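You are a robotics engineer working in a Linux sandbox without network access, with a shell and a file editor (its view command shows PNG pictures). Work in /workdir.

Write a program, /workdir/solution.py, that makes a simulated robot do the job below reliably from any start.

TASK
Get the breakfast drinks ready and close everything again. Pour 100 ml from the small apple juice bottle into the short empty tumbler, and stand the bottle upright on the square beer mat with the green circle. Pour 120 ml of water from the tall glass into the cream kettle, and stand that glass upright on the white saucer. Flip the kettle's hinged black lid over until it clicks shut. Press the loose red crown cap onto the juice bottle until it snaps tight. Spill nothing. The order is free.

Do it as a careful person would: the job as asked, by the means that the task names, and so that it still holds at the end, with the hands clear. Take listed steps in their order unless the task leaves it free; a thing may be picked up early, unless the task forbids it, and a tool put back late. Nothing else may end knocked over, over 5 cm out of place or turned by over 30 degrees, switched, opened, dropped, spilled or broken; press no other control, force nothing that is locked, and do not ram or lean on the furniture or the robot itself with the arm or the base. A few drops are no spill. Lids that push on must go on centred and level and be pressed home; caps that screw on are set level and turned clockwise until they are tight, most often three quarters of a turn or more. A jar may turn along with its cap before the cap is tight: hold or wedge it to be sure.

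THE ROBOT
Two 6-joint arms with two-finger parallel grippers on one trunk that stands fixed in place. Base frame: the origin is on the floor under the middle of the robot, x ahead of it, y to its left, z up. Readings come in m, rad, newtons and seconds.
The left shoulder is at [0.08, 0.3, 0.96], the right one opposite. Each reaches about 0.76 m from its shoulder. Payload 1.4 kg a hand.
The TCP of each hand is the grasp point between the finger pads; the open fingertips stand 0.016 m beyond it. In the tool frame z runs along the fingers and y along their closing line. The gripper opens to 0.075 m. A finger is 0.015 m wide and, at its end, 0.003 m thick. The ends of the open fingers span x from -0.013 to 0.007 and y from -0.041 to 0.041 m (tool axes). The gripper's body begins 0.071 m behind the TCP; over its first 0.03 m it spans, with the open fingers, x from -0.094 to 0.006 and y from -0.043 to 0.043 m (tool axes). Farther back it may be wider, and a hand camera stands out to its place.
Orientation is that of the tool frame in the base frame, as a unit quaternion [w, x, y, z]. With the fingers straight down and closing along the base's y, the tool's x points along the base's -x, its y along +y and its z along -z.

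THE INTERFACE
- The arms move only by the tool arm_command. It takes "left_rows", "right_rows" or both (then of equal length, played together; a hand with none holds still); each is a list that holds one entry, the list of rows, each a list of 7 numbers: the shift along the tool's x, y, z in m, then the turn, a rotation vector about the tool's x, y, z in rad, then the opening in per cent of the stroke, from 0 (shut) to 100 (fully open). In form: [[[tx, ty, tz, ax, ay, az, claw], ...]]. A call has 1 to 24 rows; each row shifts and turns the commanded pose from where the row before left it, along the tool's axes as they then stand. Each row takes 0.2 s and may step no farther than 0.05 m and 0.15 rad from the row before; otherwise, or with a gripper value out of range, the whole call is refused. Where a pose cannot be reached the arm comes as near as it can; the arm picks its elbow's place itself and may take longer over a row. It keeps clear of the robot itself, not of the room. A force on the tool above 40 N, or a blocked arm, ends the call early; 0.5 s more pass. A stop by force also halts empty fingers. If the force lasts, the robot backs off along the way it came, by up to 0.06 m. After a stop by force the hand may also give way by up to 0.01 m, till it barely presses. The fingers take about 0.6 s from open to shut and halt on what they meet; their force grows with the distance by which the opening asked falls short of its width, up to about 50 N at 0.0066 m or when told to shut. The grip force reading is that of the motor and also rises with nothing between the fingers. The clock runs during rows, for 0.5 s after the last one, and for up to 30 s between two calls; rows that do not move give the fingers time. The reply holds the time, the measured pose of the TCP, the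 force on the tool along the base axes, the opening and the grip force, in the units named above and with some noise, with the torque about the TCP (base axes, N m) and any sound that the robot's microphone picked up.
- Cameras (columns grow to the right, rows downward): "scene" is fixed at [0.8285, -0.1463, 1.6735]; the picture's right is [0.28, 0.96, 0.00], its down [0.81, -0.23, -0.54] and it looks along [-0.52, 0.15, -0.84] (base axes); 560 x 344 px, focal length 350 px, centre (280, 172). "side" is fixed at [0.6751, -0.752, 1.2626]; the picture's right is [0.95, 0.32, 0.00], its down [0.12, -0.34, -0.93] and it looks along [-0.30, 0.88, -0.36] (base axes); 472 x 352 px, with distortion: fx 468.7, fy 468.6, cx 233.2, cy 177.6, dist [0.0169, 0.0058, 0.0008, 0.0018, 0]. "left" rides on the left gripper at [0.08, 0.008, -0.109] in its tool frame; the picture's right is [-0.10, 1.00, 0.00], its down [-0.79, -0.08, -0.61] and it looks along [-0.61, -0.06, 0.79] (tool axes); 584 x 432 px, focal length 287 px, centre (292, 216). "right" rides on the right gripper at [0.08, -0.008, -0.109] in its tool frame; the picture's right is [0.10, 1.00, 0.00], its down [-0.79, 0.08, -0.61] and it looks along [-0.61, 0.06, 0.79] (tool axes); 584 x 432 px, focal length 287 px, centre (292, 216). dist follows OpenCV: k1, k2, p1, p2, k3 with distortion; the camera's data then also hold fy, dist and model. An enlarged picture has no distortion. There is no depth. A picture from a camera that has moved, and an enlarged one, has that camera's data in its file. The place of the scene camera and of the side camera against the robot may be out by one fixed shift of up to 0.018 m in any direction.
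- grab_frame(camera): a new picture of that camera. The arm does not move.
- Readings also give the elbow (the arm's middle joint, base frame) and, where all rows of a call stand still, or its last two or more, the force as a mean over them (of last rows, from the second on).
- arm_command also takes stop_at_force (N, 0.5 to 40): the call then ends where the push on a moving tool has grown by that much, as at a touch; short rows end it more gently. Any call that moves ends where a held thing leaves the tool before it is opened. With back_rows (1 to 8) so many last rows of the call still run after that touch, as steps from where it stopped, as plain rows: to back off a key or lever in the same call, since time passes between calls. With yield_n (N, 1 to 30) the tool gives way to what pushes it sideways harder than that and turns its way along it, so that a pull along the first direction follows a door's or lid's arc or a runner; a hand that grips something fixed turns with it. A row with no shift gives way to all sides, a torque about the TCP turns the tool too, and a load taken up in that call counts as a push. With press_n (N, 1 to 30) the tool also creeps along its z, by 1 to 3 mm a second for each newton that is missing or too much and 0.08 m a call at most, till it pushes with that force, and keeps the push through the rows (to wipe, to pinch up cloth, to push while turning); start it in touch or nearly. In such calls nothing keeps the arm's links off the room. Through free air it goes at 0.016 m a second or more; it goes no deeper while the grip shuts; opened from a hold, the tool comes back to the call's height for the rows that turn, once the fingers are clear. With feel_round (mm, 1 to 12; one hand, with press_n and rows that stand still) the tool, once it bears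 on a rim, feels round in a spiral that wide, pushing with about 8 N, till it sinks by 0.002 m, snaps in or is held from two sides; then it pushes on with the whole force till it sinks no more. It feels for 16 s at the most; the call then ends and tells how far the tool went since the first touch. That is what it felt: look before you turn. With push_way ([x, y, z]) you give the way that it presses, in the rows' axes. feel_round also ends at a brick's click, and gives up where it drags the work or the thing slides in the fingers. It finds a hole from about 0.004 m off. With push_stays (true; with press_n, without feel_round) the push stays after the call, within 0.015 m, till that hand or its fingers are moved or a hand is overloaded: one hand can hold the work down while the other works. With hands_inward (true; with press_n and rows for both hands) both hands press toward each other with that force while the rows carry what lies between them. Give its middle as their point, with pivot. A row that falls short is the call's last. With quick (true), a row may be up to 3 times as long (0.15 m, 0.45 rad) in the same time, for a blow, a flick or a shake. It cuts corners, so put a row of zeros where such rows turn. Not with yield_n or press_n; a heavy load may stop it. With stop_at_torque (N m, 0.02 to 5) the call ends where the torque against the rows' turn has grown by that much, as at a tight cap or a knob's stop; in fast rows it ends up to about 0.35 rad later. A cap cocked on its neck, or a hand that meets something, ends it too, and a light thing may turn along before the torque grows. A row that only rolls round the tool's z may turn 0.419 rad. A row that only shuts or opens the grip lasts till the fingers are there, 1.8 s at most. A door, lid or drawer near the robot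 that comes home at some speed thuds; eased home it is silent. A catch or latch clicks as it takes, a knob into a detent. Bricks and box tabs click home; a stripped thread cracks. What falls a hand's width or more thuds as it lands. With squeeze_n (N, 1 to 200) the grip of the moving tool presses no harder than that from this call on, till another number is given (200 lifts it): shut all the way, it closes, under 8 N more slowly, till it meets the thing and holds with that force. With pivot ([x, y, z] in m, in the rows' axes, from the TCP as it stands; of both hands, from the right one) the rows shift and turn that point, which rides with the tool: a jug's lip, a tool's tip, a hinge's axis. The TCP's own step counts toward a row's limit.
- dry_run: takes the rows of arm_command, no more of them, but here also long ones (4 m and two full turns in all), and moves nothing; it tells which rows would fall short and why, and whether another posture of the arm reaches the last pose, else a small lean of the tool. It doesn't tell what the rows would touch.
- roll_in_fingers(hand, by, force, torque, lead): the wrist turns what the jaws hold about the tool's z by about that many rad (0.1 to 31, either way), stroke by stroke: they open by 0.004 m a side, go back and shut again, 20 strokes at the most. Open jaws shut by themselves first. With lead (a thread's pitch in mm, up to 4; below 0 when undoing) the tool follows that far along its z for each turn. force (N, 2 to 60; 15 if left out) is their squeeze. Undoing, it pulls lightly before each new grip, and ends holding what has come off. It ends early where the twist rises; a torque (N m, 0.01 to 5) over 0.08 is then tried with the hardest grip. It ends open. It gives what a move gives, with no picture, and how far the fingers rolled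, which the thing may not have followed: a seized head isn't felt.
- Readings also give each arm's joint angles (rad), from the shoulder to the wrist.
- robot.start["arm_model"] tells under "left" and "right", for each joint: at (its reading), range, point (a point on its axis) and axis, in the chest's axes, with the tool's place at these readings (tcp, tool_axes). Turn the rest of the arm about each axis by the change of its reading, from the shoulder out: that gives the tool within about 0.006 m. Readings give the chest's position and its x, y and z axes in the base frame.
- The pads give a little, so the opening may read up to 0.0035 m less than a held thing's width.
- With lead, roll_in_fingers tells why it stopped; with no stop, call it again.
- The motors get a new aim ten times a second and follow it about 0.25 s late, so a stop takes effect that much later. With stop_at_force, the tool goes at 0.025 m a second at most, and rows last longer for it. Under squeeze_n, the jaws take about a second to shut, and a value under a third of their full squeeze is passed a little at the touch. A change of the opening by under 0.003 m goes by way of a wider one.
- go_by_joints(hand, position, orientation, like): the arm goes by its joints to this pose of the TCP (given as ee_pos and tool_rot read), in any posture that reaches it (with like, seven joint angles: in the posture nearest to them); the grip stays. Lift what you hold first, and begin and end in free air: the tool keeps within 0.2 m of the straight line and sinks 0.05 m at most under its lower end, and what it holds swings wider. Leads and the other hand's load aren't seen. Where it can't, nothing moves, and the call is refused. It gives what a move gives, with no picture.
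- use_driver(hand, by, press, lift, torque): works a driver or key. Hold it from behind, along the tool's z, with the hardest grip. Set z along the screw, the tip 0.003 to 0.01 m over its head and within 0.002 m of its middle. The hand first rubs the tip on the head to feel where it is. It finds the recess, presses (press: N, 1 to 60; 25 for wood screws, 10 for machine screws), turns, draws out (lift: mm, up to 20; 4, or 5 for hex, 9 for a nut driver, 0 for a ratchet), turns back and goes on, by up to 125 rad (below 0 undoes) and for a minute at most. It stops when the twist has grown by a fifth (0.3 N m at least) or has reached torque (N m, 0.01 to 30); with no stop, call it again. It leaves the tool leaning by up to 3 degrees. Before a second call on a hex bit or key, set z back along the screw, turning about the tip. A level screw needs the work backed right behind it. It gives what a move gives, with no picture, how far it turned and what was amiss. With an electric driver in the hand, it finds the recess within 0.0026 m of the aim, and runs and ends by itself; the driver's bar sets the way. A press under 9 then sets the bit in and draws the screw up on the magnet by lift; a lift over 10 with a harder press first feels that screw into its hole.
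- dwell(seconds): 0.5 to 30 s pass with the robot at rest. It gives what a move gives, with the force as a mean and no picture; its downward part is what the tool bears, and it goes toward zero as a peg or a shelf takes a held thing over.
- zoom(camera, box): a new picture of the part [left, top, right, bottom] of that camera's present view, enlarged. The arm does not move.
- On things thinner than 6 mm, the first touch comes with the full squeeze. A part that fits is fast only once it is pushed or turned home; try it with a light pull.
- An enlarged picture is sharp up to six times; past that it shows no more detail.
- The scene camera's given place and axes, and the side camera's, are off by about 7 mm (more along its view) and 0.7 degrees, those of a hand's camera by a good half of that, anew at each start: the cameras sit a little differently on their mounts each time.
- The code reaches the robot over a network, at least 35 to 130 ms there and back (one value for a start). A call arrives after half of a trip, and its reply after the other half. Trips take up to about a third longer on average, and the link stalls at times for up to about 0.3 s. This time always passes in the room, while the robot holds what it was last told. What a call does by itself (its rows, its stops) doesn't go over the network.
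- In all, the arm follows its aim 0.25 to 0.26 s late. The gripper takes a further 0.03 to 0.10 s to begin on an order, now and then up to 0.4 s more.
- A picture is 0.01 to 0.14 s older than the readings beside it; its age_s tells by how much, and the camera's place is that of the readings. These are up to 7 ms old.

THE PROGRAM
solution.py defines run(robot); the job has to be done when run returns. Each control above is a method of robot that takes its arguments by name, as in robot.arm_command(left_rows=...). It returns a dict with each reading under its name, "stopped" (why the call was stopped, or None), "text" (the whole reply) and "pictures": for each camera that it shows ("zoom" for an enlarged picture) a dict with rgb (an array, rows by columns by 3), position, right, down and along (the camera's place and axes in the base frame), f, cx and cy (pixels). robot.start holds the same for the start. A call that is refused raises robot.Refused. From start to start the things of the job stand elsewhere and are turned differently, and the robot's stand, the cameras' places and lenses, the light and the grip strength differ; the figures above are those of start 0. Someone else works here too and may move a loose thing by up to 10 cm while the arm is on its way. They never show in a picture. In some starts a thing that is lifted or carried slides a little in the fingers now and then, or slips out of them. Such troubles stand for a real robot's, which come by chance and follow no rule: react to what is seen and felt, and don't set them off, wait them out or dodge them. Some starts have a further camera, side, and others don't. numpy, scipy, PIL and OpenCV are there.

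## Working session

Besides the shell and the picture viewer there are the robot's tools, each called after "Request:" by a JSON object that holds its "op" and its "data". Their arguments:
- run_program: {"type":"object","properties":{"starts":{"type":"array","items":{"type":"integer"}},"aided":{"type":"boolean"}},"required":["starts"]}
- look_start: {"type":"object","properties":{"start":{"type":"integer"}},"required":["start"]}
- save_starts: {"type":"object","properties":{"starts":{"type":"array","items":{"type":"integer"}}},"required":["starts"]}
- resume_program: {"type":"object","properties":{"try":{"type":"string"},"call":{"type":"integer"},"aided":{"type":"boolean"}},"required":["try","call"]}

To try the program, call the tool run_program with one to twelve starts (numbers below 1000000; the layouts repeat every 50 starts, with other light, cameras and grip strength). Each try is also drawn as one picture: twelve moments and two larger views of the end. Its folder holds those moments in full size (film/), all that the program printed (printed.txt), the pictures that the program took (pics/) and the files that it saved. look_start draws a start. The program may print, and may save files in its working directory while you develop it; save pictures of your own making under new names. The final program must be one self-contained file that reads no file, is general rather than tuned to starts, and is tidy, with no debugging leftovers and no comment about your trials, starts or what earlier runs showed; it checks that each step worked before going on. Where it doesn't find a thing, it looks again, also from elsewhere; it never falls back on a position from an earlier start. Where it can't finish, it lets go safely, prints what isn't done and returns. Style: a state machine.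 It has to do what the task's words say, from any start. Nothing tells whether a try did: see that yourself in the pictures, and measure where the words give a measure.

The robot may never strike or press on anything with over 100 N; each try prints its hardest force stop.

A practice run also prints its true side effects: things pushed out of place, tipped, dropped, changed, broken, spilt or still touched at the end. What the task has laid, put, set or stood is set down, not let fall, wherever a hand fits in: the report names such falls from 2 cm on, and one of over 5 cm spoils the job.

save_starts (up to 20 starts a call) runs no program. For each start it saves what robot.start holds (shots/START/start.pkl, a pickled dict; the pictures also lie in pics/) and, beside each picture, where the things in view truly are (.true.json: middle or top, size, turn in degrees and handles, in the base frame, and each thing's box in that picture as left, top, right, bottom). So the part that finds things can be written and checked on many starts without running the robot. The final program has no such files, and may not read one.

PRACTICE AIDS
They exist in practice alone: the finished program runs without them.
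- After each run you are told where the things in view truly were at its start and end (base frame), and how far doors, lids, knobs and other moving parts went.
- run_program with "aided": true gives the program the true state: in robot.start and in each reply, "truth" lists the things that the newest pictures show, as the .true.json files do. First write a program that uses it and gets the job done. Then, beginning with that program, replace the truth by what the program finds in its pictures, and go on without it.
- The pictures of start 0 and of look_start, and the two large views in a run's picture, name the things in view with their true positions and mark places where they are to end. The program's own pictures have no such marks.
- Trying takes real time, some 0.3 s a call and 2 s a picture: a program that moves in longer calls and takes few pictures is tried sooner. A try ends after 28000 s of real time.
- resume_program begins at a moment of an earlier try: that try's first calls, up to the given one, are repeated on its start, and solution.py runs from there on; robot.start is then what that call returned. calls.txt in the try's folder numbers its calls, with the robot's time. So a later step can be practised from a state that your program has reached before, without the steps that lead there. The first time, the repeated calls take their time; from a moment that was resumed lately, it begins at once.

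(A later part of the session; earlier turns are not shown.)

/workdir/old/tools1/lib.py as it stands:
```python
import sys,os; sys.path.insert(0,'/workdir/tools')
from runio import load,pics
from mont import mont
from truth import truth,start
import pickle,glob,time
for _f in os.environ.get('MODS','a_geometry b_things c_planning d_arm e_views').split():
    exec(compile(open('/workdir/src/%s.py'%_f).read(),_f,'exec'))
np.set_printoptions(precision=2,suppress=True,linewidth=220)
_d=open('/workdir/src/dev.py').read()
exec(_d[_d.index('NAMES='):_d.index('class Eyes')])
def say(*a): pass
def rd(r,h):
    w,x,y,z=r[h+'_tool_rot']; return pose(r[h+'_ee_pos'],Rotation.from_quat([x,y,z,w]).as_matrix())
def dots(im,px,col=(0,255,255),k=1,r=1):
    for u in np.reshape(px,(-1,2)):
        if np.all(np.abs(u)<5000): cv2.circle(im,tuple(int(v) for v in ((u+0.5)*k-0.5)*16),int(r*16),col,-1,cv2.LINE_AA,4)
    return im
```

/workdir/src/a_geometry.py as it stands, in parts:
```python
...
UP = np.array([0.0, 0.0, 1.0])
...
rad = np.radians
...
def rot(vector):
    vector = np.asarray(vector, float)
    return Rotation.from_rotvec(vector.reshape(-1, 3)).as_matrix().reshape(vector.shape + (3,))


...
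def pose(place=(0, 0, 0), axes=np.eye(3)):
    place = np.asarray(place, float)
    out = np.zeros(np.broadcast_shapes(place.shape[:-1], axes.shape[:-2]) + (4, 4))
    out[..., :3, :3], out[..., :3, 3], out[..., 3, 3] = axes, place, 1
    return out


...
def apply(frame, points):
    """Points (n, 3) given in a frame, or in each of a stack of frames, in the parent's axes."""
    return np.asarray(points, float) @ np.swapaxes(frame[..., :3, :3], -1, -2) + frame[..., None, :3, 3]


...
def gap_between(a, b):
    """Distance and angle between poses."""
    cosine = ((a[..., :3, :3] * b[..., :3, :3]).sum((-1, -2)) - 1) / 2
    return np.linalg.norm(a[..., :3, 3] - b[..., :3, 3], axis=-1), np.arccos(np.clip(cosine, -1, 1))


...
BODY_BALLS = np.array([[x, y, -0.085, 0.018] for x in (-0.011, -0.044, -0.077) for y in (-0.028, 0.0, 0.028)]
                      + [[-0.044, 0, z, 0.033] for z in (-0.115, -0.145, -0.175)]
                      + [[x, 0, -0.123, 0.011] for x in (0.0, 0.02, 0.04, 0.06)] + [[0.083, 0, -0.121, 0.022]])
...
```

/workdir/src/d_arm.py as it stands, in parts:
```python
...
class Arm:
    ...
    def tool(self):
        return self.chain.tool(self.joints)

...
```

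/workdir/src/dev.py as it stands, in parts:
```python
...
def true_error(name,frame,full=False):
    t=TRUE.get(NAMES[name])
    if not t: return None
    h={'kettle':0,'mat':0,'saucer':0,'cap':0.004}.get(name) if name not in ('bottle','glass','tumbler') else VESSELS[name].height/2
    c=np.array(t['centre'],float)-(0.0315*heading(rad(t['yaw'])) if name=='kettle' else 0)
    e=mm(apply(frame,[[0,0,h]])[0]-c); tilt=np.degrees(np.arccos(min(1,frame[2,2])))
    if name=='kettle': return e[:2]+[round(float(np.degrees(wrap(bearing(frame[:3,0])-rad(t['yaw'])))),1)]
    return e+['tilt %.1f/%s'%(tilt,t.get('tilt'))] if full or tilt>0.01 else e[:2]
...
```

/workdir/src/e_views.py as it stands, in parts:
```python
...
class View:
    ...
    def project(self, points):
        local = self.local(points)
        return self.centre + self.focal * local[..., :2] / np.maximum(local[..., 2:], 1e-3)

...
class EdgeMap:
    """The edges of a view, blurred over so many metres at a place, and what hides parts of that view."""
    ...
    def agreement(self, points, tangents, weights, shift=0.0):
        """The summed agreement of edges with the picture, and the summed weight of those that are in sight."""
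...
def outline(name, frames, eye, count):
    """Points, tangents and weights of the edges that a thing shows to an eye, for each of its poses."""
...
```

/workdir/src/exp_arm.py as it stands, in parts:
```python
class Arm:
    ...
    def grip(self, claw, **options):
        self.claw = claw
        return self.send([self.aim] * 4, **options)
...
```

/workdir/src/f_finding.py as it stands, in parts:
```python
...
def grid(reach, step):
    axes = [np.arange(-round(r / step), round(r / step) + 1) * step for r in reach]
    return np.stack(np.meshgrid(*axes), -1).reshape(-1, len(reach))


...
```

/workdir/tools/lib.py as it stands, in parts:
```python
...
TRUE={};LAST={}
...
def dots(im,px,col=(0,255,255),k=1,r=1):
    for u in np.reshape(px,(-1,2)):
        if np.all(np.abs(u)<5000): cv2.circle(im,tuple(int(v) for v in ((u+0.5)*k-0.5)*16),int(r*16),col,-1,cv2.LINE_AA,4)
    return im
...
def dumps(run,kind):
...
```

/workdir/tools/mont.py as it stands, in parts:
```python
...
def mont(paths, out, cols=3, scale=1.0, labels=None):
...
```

View /workdir/view/m.png

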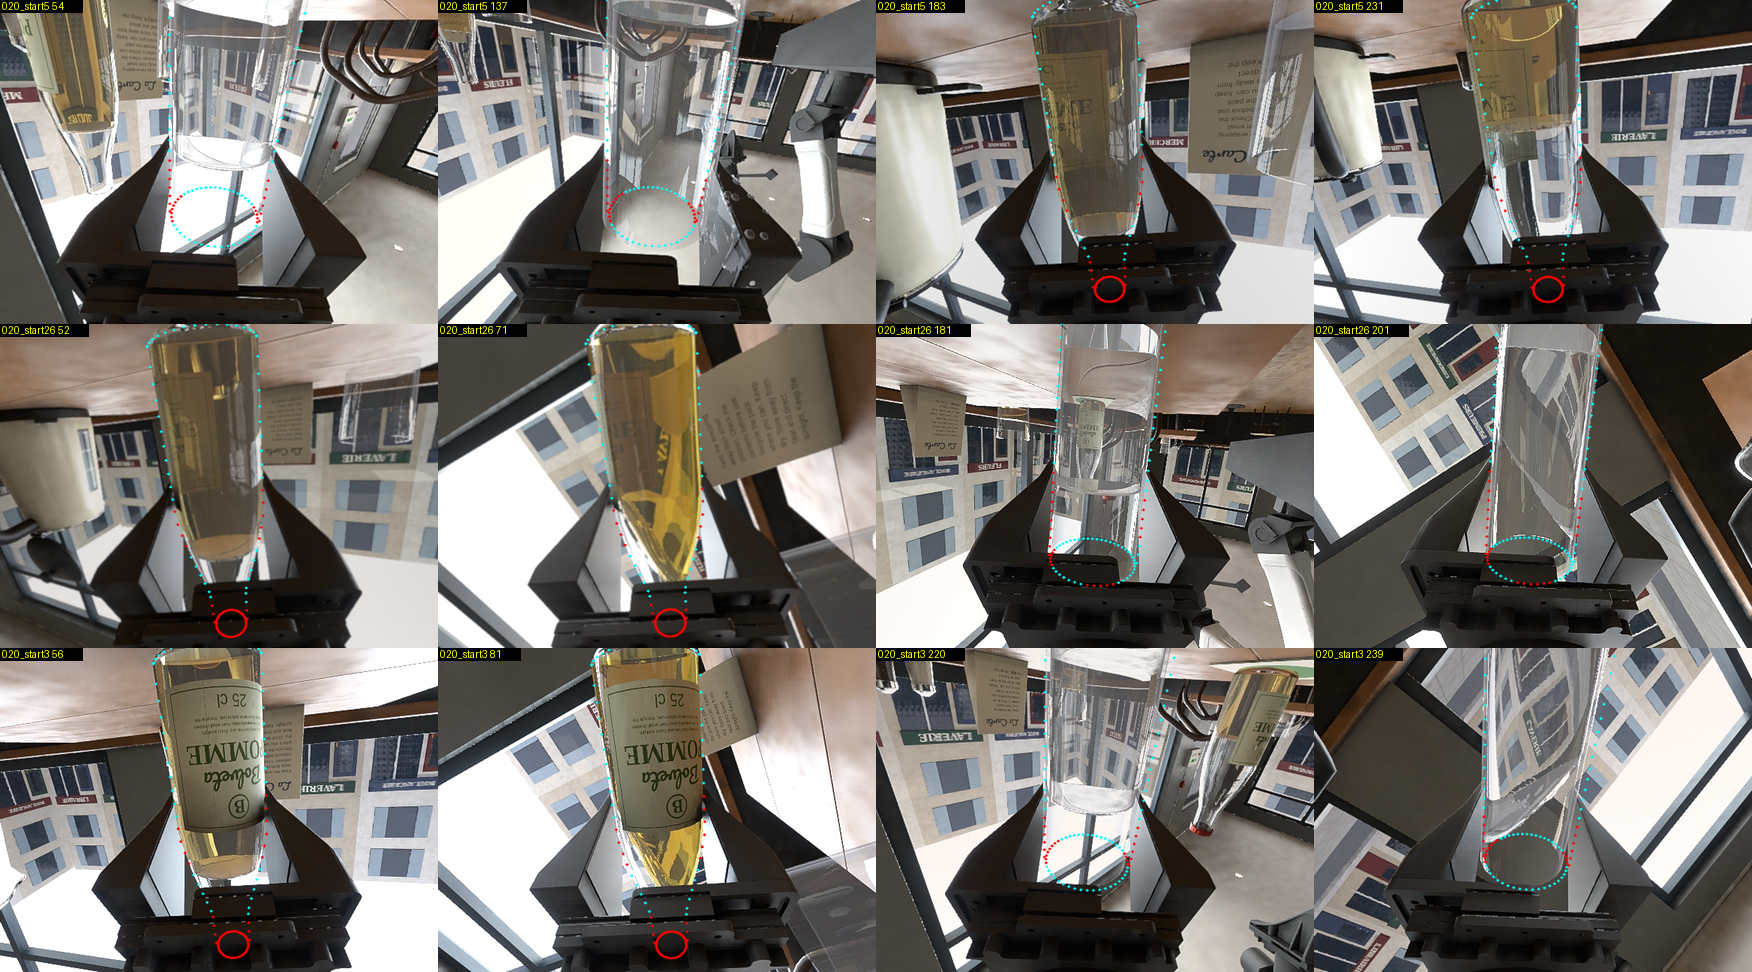

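```bash
cd /workdir && cat > /tmp/g1.py <<'E'
import sys; sys.path.insert(0,'/workdir/tools')
from lib import *
def find(view,name,tool,grip,centre):
    """moves in the tool frame about the pads"""
    view.robot_balls=np.column_stack([apply(tool,BODY_BALLS[:9,:3]),BODY_BALLS[:9,3]+0.004])
    best=np.zeros(5)
    steps=np.array([0.003,0.001,0.002,rad(2),rad(1)])
    for reach,scale,blur in (([2,2,2,8,2],1,0.0008),([2,2,2,2,2],0.4,0.0004),([1,2,2,2,2],0.15,0.0003)):
        moves=best+grid(reach,1)*steps*scale
        grips=grip@pose(UP*centre+moves[:,[2,1,0]],rot(np.column_stack([moves[:,4],moves[:,3],0*moves[:,0]])))@pose(-UP*centre)
        em=EdgeMap(view,tool[:3,3],blur)
        p,t,w=outline(name,tool@grips,view.camera[:3,3],48)
        sc,seen=np.array(em.agreement(p,t,w))/w.shape[-1]
        odd=PEN*np.linalg.norm(moves/[0.01,0.01,0.005,rad(10),rad(8)],axis=1)
        k=(sc-odd).argmax(); best=moves[k]
    return grips[k],best,sc[k]/seen[k],seen[k]
PEN=0.02
if __name__=='__main__':
  for d in sorted(glob.glob('/workdir/runs/'+sys.argv[1])):
    run=os.path.basename(d)
    E=sorted(list(dumps(run,'ref'))+list(dumps(run,'hand')),key=lambda e:e['call'])
    for e in E:
        TRUE.clear(); TRUE.update(e['truth'])
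        v=e['views'][0]; tool=e['tool']; name=e['name']
        if e['kind']=='ref':
            g0=np.linalg.inv(tool)@e['held']; c=np.linalg.inv(g0)[2,3]; t0=time.time(); ref,b,q,s=find(v,name,tool,g0,c); line='\n%s %s REF(%.1fs)'%(run[4:],name,time.time()-t0); g=ref
        else:
            g,b,q,s=find(v,name,tool,ref,c); line='   %d'%e['call']
        est=tool@g0@np.linalg.inv(ref)@g
        print(line,'slide %4.1f y %4.1f depth %4.1f swing %5.1f lean %4.1f'%(*(b[:3]*1e3),*np.degrees(b[3:])),'q %.2f'%q,true_error(name,est,True),'w %.1f'%(e['width']*1e3))
E
OMP_NUM_THREADS=1 python3 /tmp/g1.py '020_start[35]'; OMP_NUM_THREADS=1 python3 /tmp/g1.py '020_start26'
```

```text
start3 bottle REF(6.7s) slide -1.4 y -0.6 depth  1.8 swing  -1.1 lean  0.3 q 0.68 [-2.2, -1.6, 0.0, 'tilt 0.0/0'] w 52.0
   62 slide  0.5 y  0.0 depth  0.0 swing   0.0 lean -0.1 q 0.70 [-1.5, -2.0, -0.3, 'tilt 0.4/1'] w 52.0
   81 slide -0.5 y  0.2 depth  2.2 swing  -3.4 lean  0.9 q 0.68 [-1.3, 2.5, -3.6, 'tilt 68.4/69'] w 52.0
   84 slide  1.2 y  0.3 depth  3.3 swing   4.2 lean  0.7 q 0.64 [2.4, -1.8, 0.5, 'tilt 3.4/2'] w 51.6
   92 slide  3.0 y -2.3 depth  4.3 swing  -0.9 lean  1.8 q 0.45 [1.3, -1.7, 9.5, 'tilt 1.9/2'] w 51.6
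   128 slide  8.4 y -0.2 depth  4.2 swing  -7.7 lean  1.2 q 0.55 [-3.1, 16.2, 3.1, 'tilt 68.0/70'] w 51.6
   131 slide  8.4 y  2.3 depth  6.2 swing  -6.6 lean -2.4 q 0.63 [0.9, 2.0, 14.2, 'tilt 6.0/1'] w 51.6
   139 slide  6.0 y -1.7 depth  1.7 swing -11.6 lean  2.8 q 0.53 [-2.2, -4.9, 12.9, 'tilt 10.1/1'] w 51.6

start3 glass REF(0.6s) slide  0.5 y -1.5 depth  5.4 swing  -8.2 lean  2.7 q 0.39 [-2.4, -1.6, 0.0, 'tilt 0.0/0'] w 59.8
   226 slide  0.0 y  0.1 depth  0.3 swing  -0.6 lean -0.1 q 0.42 [-1.7, -2.4, -0.3, 'tilt 0.4/0'] w 59.8
   239 slide  3.0 y -1.0 depth  0.6 swing   7.9 lean -1.2 q 0.65 [-5.2, -6.2, -2.3, 'tilt 53.1/54'] w 59.8
   242 slide  4.2 y  0.6 depth -0.4 swing -15.2 lean -2.7 q 0.50 [4.9, -3.3, 3.3, 'tilt 15.7/1'] w 59.8
   250 slide  1.6 y -0.1 depth  0.6 swing   5.0 lean -1.7 q 0.56 [0.5, -8.2, -1.7, 'tilt 5.4/0'] w 59.8
   268 slide  1.2 y -2.3 depth  4.5 swing  10.2 lean -2.9 q 0.66 [-4.7, -8.2, -1.4, 'tilt 51.9/53'] w 59.0
   271 slide  7.2 y  2.0 depth  3.4 swing -17.6 lean  0.9 q 0.52 [6.5, 2.5, 14.0, 'tilt 17.9/2'] w 59.2
   279 slide -5.2 y -1.3 depth  2.2 swing   8.2 lean -3.1 q 0.58 [1.6, -9.8, -1.7, 'tilt 6.7/1'] w 59.2
   297 slide -6.5 y -2.7 depth  5.0 swing  13.7 lean -3.1 q 0.69 [-3.8, -10.7, 0.2, 'tilt 51.8/53'] w 59.3
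   300 slide  4.8 y  2.8 depth  1.2 swing -18.2 lean -0.9 q 0.51 [5.6, 1.9, 16.0, 'tilt 20.5/1'] w 59.3
   308 slide  1.8 y -2.1 depth  1.2 swing   5.8 lean -1.4 q 0.43 [1.9, -9.4, 9.8, 'tilt 4.0/1'] w 59.3

start5 glass REF(1.2s) slide -6.0 y  0.1 depth  4.3 swing   9.5 lean -1.8 q 0.37 [-0.6, -3.1, -0.0, 'tilt 0.0/1'] w 59.4
   60 slide -5.4 y  1.3 depth  0.9 swing  -2.8 lean  0.9 q 0.41 [0.2, -1.4, -5.9, 'tilt 2.8/1'] w 59.4
   74 slide -3.4 y  2.3 depth  4.8 swing  -1.1 lean  0.9 q 0.50 [2.4, -3.1, -6.4, 'tilt 53.2/55'] w 59.4
   77 slide  7.6 y  0.0 depth -4.5 swing  -8.6 lean  1.7 q 0.65 [-4.2, -2.9, 4.8, 'tilt 9.2/1'] w 59.1
   85 slide  8.4 y -0.1 depth -3.2 swing -14.0 lean  0.8 q 0.57 [1.6, 0.4, 6.2, 'tilt 13.9/0'] w 59.1
   100 slide  6.5 y  2.4 depth -0.9 swing  -9.7 lean  0.3 q 0.50 [-2.1, 5.9, 1.0, 'tilt 54.4/54'] w 59.1
   103 slide  8.4 y  0.8 depth -3.2 swing  -8.9 lean  1.6 q 0.68 [-4.1, -2.6, 6.8, 'tilt 9.1/2'] w 58.7
   111 slide -2.2 y  0.6 depth -4.3 swing -14.1 lean  2.3 q 0.56 [-1.0, -1.8, 4.2, 'tilt 14.3/3'] w 58.7
   126 slide -8.0 y  2.0 depth -1.6 swing  -6.1 lean  0.7 q 0.48 [1.1, 0.6, -1.8, 'tilt 53.4/54'] w 57.7
   129 slide  4.4 y -1.1 depth -5.9 swing -11.5 lean  1.7 q 0.52 [-0.2, -2.4, 12.4, 'tilt 9.9/5'] w 57.7
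   137 slide  8.9 y  2.1 depth -5.3 swing -16.2 lean  0.8 q 0.45 [0.4, 6.4, 18.9, 'tilt 14.2/6'] w 57.6

start5 bottle REF(0.7s) slide  4.8 y -0.3 depth -2.0 swing   0.2 lean -0.3 q 0.65 [0.0, -0.9, 0.0, 'tilt 0.0/0'] w 54.8
   189 slide  1.6 y -0.1 depth -0.6 swing  -1.0 lean -0.3 q 0.70 [-0.5, -0.4, 0.8, 'tilt 0.9/0'] w 54.8
   202 slide -0.8 y -1.1 depth  3.0 swing   0.2 lean  0.5 q 0.74 [3.4, -2.0, 1.0, 'tilt 68.6/69'] w 54.8
   205 slide  1.2 y -0.7 depth  1.5 swing  -0.2 lean  0.7 q 0.72 [-0.1, -1.8, 0.7, 'tilt 1.0/1'] w 54.6
   220 slide  0.0 y -0.4 depth  2.0 swing  -0.8 lean  0.3 q 0.74 [2.1, -0.9, 1.1, 'tilt 69.0/69'] w 54.6
   223 slide -3.0 y -2.0 depth  4.3 swing  -5.7 lean  0.4 q 0.62 [5.2, -7.3, -3.5, 'tilt 6.5/1'] w 51.4
   231 slide -1.2 y -0.9 depth  1.9 swing   2.2 lean  0.8 q 0.54 [11.6, -0.2, -1.7, 'tilt 2.1/0'] w 50.8

start26 bottle REF(2.6s) slide  0.0 y -0.1 depth  2.5 swing   0.2 lean  0.9 q 0.60 [-2.1, 1.8, -0.0, 'tilt 0.0/0'] w 51.5
   58 slide  0.0 y -0.1 depth  0.0 swing   0.3 lean -0.8 q 0.65 [-1.5, 1.1, 0.4, 'tilt 0.9/0'] w 51.5
   71 slide  0.0 y -0.8 depth  3.5 swing  -5.2 lean -0.8 q 0.73 [-0.2, 5.0, -2.5, 'tilt 70.2/69'] w 51.5
   74 slide  0.0 y  0.0 depth  0.9 swing   8.8 lean -1.9 q 0.59 [0.7, -0.1, 0.5, 'tilt 8.6/1'] w 51.5
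   82 slide  0.5 y  0.4 depth -0.6 swing   0.8 lean -1.2 q 0.69 [-1.3, 4.4, 0.1, 'tilt 1.4/1'] w 51.5
   97 slide  0.5 y -0.8 depth  3.2 swing  -4.6 lean -1.1 q 0.74 [-0.5, 5.0, -2.5, 'tilt 70.4/69'] w 51.5
   100 slide  1.2 y  0.6 depth -1.3 swing  10.1 lean -3.1 q 0.47 [-1.3, -0.1, 4.3, 'tilt 10.5/1'] w 51.5
   108 slide  0.0 y -2.1 depth  1.4 swing   8.3 lean -0.8 q 0.51 [-0.5, -0.0, 4.7, 'tilt 8.4/5'] w 51.5

start26 glass REF(5.4s) slide -1.8 y  0.4 depth  5.0 swing  -2.1 lean  1.2 q 0.53 [-0.3, -1.2, -0.0, 'tilt 0.0/0'] w 59.0
   187 slide  1.2 y -1.1 depth -1.6 swing   2.2 lean -0.7 q 0.55 [-0.1, -4.5, 1.7, 'tilt 1.9/1'] w 59.0
   201 slide -3.4 y  0.6 depth  4.2 swing  -7.6 lean  0.2 q 0.57 [3.2, -1.1, -4.5, 'tilt 54.2/53'] w 58.7
   204 slide  2.6 y -2.1 depth -2.3 swing -13.8 lean  2.1 q 0.52 [-2.5, -0.4, 1.9, 'tilt 14.2/1'] w 58.2
   219 slide  1.8 y -0.6 depth  2.1 swing  -0.5 lean -2.0 q 0.60 [-0.5, 2.7, -0.4, 'tilt 55.9/54'] w 58.2
   222 slide  6.5 y -2.0 depth -1.4 swing -10.0 lean  1.8 q 0.55 [-3.4, 0.1, 6.2, 'tilt 10.5/1'] w 58.2
   230 slide -1.4 y -1.8 depth  1.1 swing  -2.9 lean -0.1 q 0.50 [2.4, 0.2, -0.1, 'tilt 2.9/2'] w 57.8
```

```bash
cd /workdir && python3 - <<'E'
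s=open('/tmp/g1.py').read()
s=s.replace("        if e['kind']=='ref':\n","        if e['kind']=='ref':\n            cam=np.linalg.inv(tool)@v.camera\n")
s=s.replace("            g,b,q,s=find(v,name,tool,ref,c)","            dd=gap_between(v.camera,tool@cam); v.camera=tool@cam\n            g,b,q,s=find(v,name,tool,ref,c)")
s=s.replace("line='   %d'%e['call']","line='   %d (%.1f %.1f)'%(e['call'],dd[0]*1e3,np.degrees(dd[1]))")
open('/tmp/g1.py','w').write(s)
E
OMP_NUM_THREADS=1 python3 /tmp/g1.py '020_start3'; OMP_NUM_THREADS=1 python3 /tmp/g1.py '020_start26'
```

```text
start3 bottle REF(11.1s) slide -1.4 y -0.6 depth  1.8 swing  -1.1 lean  0.3 q 0.68 [-2.2, -1.6, 0.0, 'tilt 0.0/0'] w 52.0
   62 (0.3 0.1) slide  0.0 y  0.1 depth -0.3 swing  -0.3 lean -0.3 q 0.72 [-1.9, -1.8, -0.8, 'tilt 0.7/1'] w 52.0
   81 (0.9 0.2) slide  0.0 y  0.4 depth  2.3 swing  -3.4 lean  0.8 q 0.69 [-1.3, 3.0, -3.7, 'tilt 68.6/69'] w 52.0
   84 (0.4 0.1) slide  6.0 y  0.4 depth  2.9 swing   2.3 lean -0.3 q 0.62 [1.3, -1.6, 5.3, 'tilt 1.9/2'] w 51.6
   92 (0.5 0.2) slide  6.8 y -1.6 depth  3.0 swing  -4.4 lean  1.8 q 0.54 [-0.9, -2.7, 13.2, 'tilt 4.7/2'] w 51.6
   128 (0.9 0.2) slide  6.0 y -1.6 depth  4.8 swing  -3.8 lean  1.8 q 0.51 [-1.1, 13.7, 3.7, 'tilt 67.4/70'] w 51.6
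   131 (0.6 0.1) slide -3.0 y  0.0 depth  4.3 swing  -1.3 lean -0.2 q 0.66 [0.8, -1.2, 3.0, 'tilt 1.4/1'] w 51.6
   139 (0.6 0.1) slide  6.0 y -1.6 depth  2.3 swing -10.8 lean  2.8 q 0.53 [-1.6, -4.3, 13.0, 'tilt 9.3/1'] w 51.6

start3 glass REF(1.3s) slide  0.5 y -1.5 depth  5.4 swing  -8.2 lean  2.7 q 0.39 [-2.4, -1.6, 0.0, 'tilt 0.0/0'] w 59.8
   226 (0.3 0.1) slide  0.0 y  0.0 depth  0.3 swing  -0.3 lean -0.1 q 0.42 [-1.7, -2.7, -0.3, 'tilt 0.1/0'] w 59.8
   239 (1.1 0.1) slide  3.4 y -0.7 depth  1.2 swing   9.4 lean -1.6 q 0.67 [-5.3, -6.7, -1.9, 'tilt 53.0/54'] w 59.8
   242 (0.3 0.1) slide  4.2 y  0.4 depth -0.4 swing -15.5 lean -2.5 q 0.50 [5.0, -3.3, 3.3, 'tilt 16.0/1'] w 59.8
   250 (0.6 0.1) slide  1.2 y -0.3 depth  0.2 swing   4.2 lean -1.7 q 0.54 [0.7, -8.2, -2.2, 'tilt 4.7/0'] w 59.8
   268 (1.3 0.1) slide  1.2 y -1.6 depth  5.3 swing  10.6 lean -2.9 q 0.66 [-4.3, -7.7, -0.8, 'tilt 52.0/53'] w 59.0
   271 (0.5 0.2) slide  6.0 y  1.9 depth  1.8 swing -17.9 lean  0.3 q 0.52 [5.4, 1.5, 12.9, 'tilt 18.1/2'] w 59.2
   279 (0.9 0.1) slide -6.0 y -1.6 depth  2.9 swing   5.9 lean -3.1 q 0.56 [2.1, -7.9, -2.6, 'tilt 4.6/1'] w 59.2
   297 (0.9 0.1) slide -6.5 y -1.6 depth  5.0 swing  13.7 lean -3.1 q 0.69 [-4.0, -10.1, 1.1, 'tilt 51.8/53'] w 59.3
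   300 (0.7 0.1) slide  6.8 y  1.4 depth  2.8 swing -15.8 lean -0.9 q 0.51 [6.2, 0.6, 17.5, 'tilt 18.1/1'] w 59.3
   308 (0.7 0.1) slide  6.8 y -1.2 depth  5.6 swing  12.5 lean -2.9 q 0.49 [1.9, -9.1, 15.4, 'tilt 10.8/1'] w 59.3

start26 bottle REF(0.7s) slide  0.0 y -0.1 depth  2.5 swing   0.2 lean  0.9 q 0.60 [-2.1, 1.8, -0.0, 'tilt 0.0/0'] w 51.5
   58 (0.5 0.2) slide  0.0 y  0.0 depth -0.5 swing   0.3 lean -0.8 q 0.65 [-1.9, 1.4, 0.5, 'tilt 0.9/0'] w 51.5
   71 (1.3 0.1) slide -0.5 y -0.1 depth  0.6 swing  -0.8 lean -0.8 q 0.66 [-1.9, 4.7, -3.4, 'tilt 70.0/69'] w 51.5
   74 (0.9 0.1) slide -1.2 y -1.8 depth  3.9 swing   6.9 lean -1.9 q 0.62 [3.5, -1.4, -0.6, 'tilt 6.8/1'] w 51.5
   82 (0.5 0.1) slide  0.5 y  0.6 depth -0.6 swing   0.8 lean -1.2 q 0.69 [-1.2, 4.6, 0.1, 'tilt 1.4/1'] w 51.5
   97 (1.7 0.0) slide -1.8 y  1.0 depth  5.3 swing   5.8 lean -1.5 q 0.63 [4.4, 4.0, -4.9, 'tilt 70.5/69'] w 51.5
   100 (0.8 0.1) slide -0.5 y -0.3 depth  1.0 swing   8.2 lean -1.8 q 0.51 [0.7, -0.9, 2.7, 'tilt 8.2/1'] w 51.5
   108 (0.4 0.1) slide -0.5 y -2.3 depth  2.6 swing   7.4 lean -1.0 q 0.52 [0.1, -0.8, 4.3, 'tilt 7.5/5'] w 51.5

start26 glass REF(8.2s) slide -1.8 y  0.4 depth  5.0 swing  -2.1 lean  1.2 q 0.53 [-0.3, -1.2, -0.0, 'tilt 0.0/0'] w 59.0
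   187 (0.6 0.1) slide  0.8 y -0.8 depth -2.2 swing   1.9 lean -0.5 q 0.57 [-0.6, -4.8, 1.2, 'tilt 1.6/1'] w 59.0
   201 (1.4 0.1) slide -0.5 y  0.6 depth  2.9 swing  -1.8 lean  0.4 q 0.61 [0.6, 1.8, -2.9, 'tilt 53.5/53'] w 58.7
   204 (0.3 0.1) slide  5.5 y -1.6 depth -0.8 swing -10.8 lean  1.7 q 0.53 [-1.9, -0.1, 4.7, 'tilt 11.2/1'] w 58.2
   219 (0.9 0.1) slide  3.0 y -0.2 depth  2.4 swing   2.0 lean -1.1 q 0.62 [-0.7, 4.1, -0.2, 'tilt 55.0/54'] w 58.2
   222 (0.6 0.2) slide  6.0 y -1.9 depth -1.1 swing -10.5 lean  1.8 q 0.53 [-2.9, 0.1, 5.8, 'tilt 11.0/1'] w 58.2
   230 (0.3 0.1) slide -1.8 y -1.8 depth  1.3 swing  -3.2 lean -0.3 q 0.49 [2.6, 0.5, -0.6, 'tilt 3.2/2'] w 57.8
```

```bash
cd /workdir && cat > /tmp/g2.py <<'E'
__name__='x'
exec(open('/tmp/g1.py').read())
ims=[];lab=[]
for run,calls in (('020_start3',(220,242,250)),('020_start26',(74,204,108))):
    for e in sorted(list(dumps(run,'ref'))+list(dumps(run,'hand')),key=lambda e:e['call']):
        if e['call'] in calls:
            v=e['views'][0]; tool=e['tool']; g0=np.linalg.inv(tool)@e.get('held',e.get('first'))
            g,b,q,s=find(v,e['name'],tool,g0,np.linalg.inv(g0)[2,3])
            im=cv2.resize(v.rgb,None,fx=2,fy=2,interpolation=cv2.INTER_CUBIC)
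            for gg,c in ((g0,(0,255,255)),(g,(255,0,0))):
                dots(im,v.project(outline(e['name'],tool@gg,v.camera[:3,3],48)[0]),c,2,1.5)
            ims.append(im[:700,330:830]); lab.append('%s %d swing %.1f'%(run,e['call'],np.degrees(b[3])))
mont(ims,'/workdir/view/m.png',3,1,lab)
E
OMP_NUM_THREADS=1 python3 /tmp/g2.py
```

```text
(no output)
```

View /workdir/view/m.png

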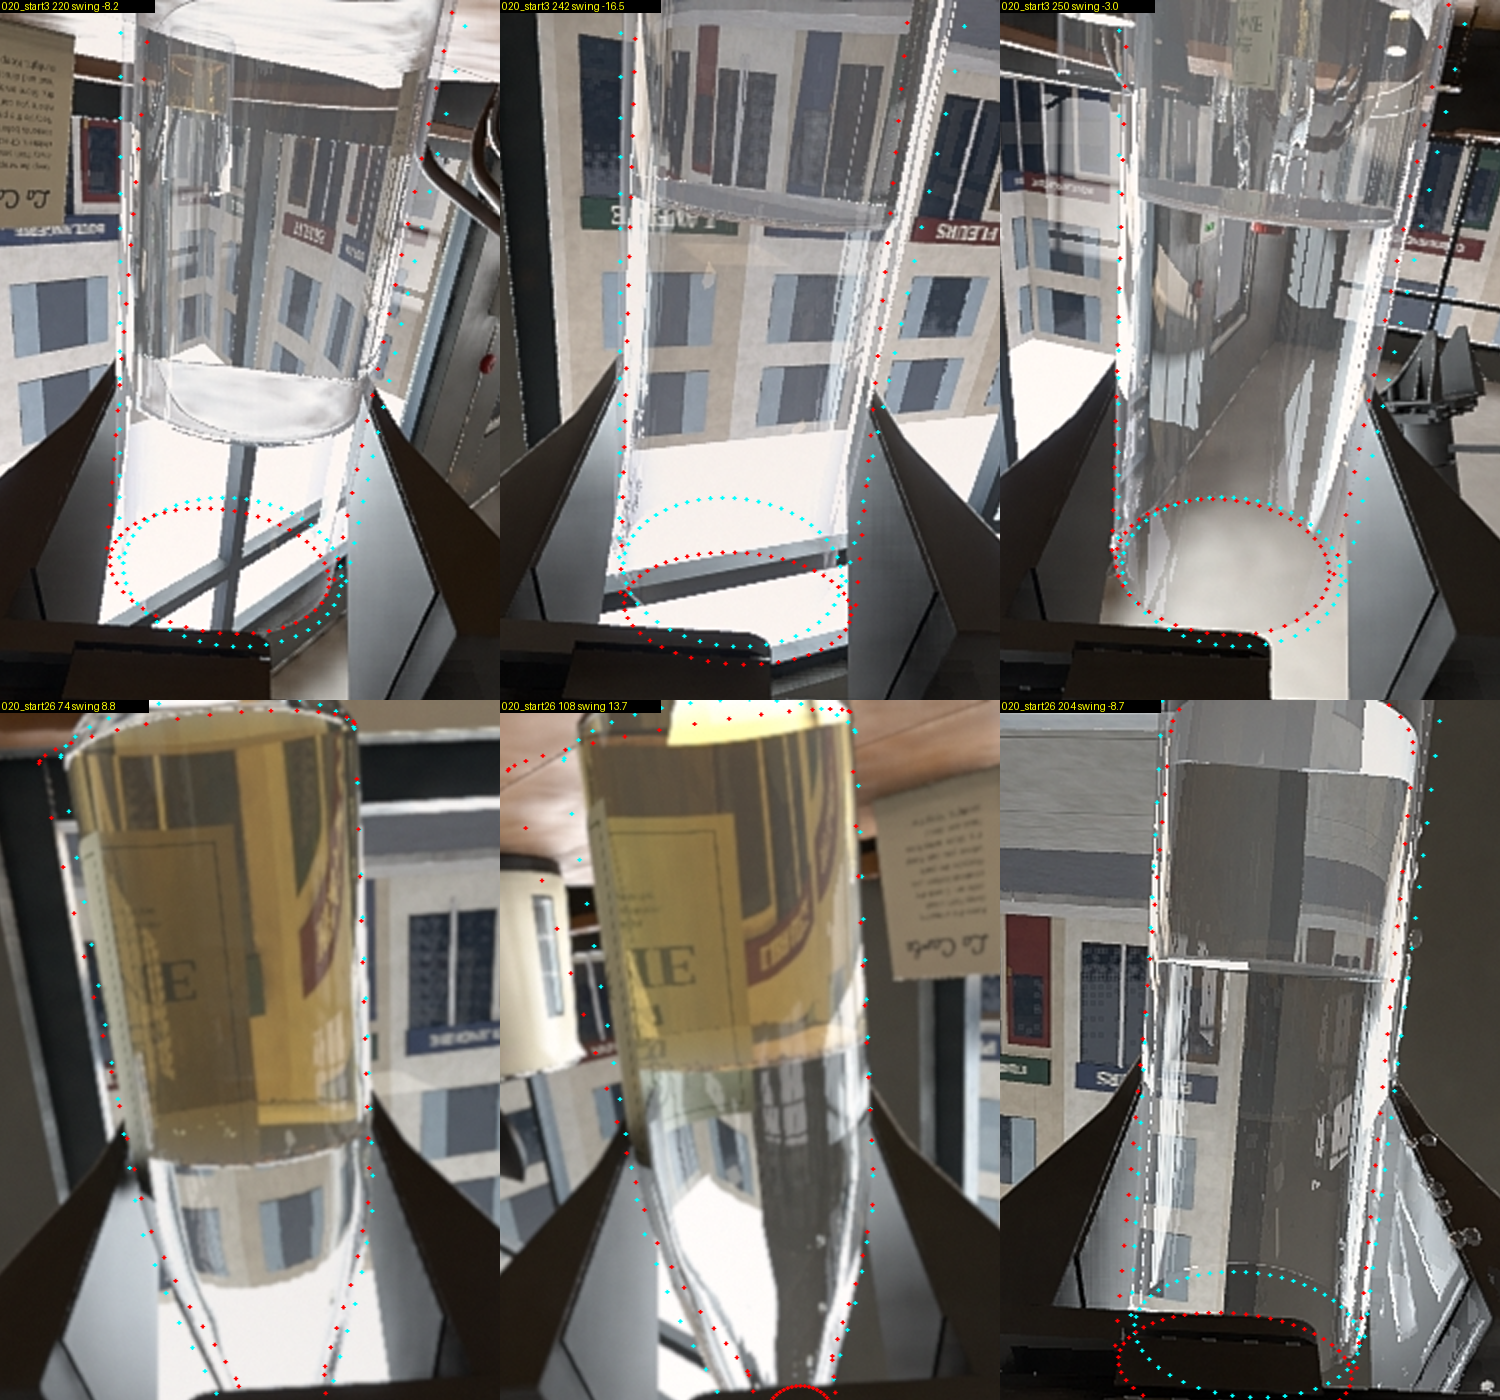

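```bash
cd /workdir && cat /tmp/s1.py; OMP_NUM_THREADS=1 python3 /tmp/s1.py '020_*' | cut -c1-230
```

```text
exec(open('/workdir/tools/lib.py').read())
import re
for p in sorted(glob.glob('/workdir/runs/01[89]_*')):
    run=os.path.basename(p); txt=open(p+'/out.txt').read(); out=run[:3]+run[9:]+' '; last=None
    sw={int(a):(b,c) for a,b,c in re.findall(r'\[(\d+)\] +grip \w+ +swing (-?\d+) slide (\d+)',txt)}
    for e in dumps(run,'grip'):
        t=TRUE[NAMES[e['name']]]; f=e['first']; c=np.linalg.inv(f)@np.r_[t['centre'],1]; d=(c[:3]-[0,0,VESSELS[e['name']].height/2])*1e3
        if e['name']!=last: out+='| '+e['name'][0]+' '; last=e['name']
        out+='%.0f,%d%s '%(d[2],t['tilt'],'' if sw[e['call']]==('0','0') else '(%s,%s)'%sw[e['call']])
    print(out)
0181 | b -1,0 -2,1 -2,1 -2,1 | g -0,0 -5,5(-4,0) -6,3(-6,0) -6,1(-6,0) 
01812 | b -1,0 -1,1 -0,1 0,1 | g 0,0 0,2(-4,0) -0,2(-4,0) -1,2(-2,0) 
01815 | b 0,0 0,1 -0,0 2,0 | g 1,0 2,0 2,0 4,1 
01817 | g -0,1 -5,1 -6,7(-6,0) -7,1(-6,0) -6,5(-4,0) | b -1,0 0,1 1,0 1,0 
01818 | g -0,0 0,1(-2,0) 6,0 1,1(-2,0) | b 1,1 2,0 3,0 1,0 1,0 3,1(-2,0) 
0182 | b 0,0 2,0 2,1 5,1 | g 1,1 3,1 -1,1 3,1 -1,1 
01822 | g 1,1 -5,5(-4,0) -5,4(2,0) -5,13(2,0) -4,13 | b 1,0 -0,3(-4,0) -2,4(-8,0) -2,2(-8,0) -4,1(-8,0) 
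01826 | b 0,1 -5,4(-4,10) -5,1(-4,10) -6,2(-6,10) 
0183 | g 0,0 3,1 1,1(8,0) -5,6(-6,0) -6,5 | b 0,1 -2,2(-2,0) -1,1(-2,0) -0,0(-2,0) 
01834 | b -1,0(2,0) -0,2 -0,1 2,0 
0186 | b 1,1 1,0 0,1 2,1 | g -1,1 -2,3(-2,0) -1,2(-2,0) -1,1(-2,0) 
0189 | g 1,0 1,1 4,1 0,1 3,1 | b 1,1 -3,5(-4,0) -7,5(-2,0) -5,4 
0190 | g 0,0 1,1 1,1 -0,0 0,1 0,0 | b -0,0 2,1 -1,1 2,1 -1,0 2,1 -1,1 2,1 -1,1 
01916 | g -0,1 2,1 1,1 1,1 2,1 | b -1,1 0,1 -0,1 1,1 
01920 | g 1,1 1,1 1,1 1,1 | b 1,1 -2,1 
01923 | g 2,1 4,1 4,1 1,1 | b 1,0 -3,1 -3,0 -3,1 
0193 | b 0,0 -1,1 -0,1 -2,7(-6,0) | g 1,0 5,1 4,1(6,0) 
0195 | g 0,0 -5,2(2,10) -5,3(4,0) -10,1(4,10) -10,1(4,0) -10,1(4,10) | b 1,0 2,1 3,1 3,1 
0196 | b 1,0 0,1 -1,1 2,0 | g -0,0 2,2 1,2 2,0 
0197 | g 1,0 5,1 5,1(-2,0) 5,2 4,1(-2,0) 5,2 | b 1,1 -2,1(0,10) 1,1 -3,1 1,1 
```

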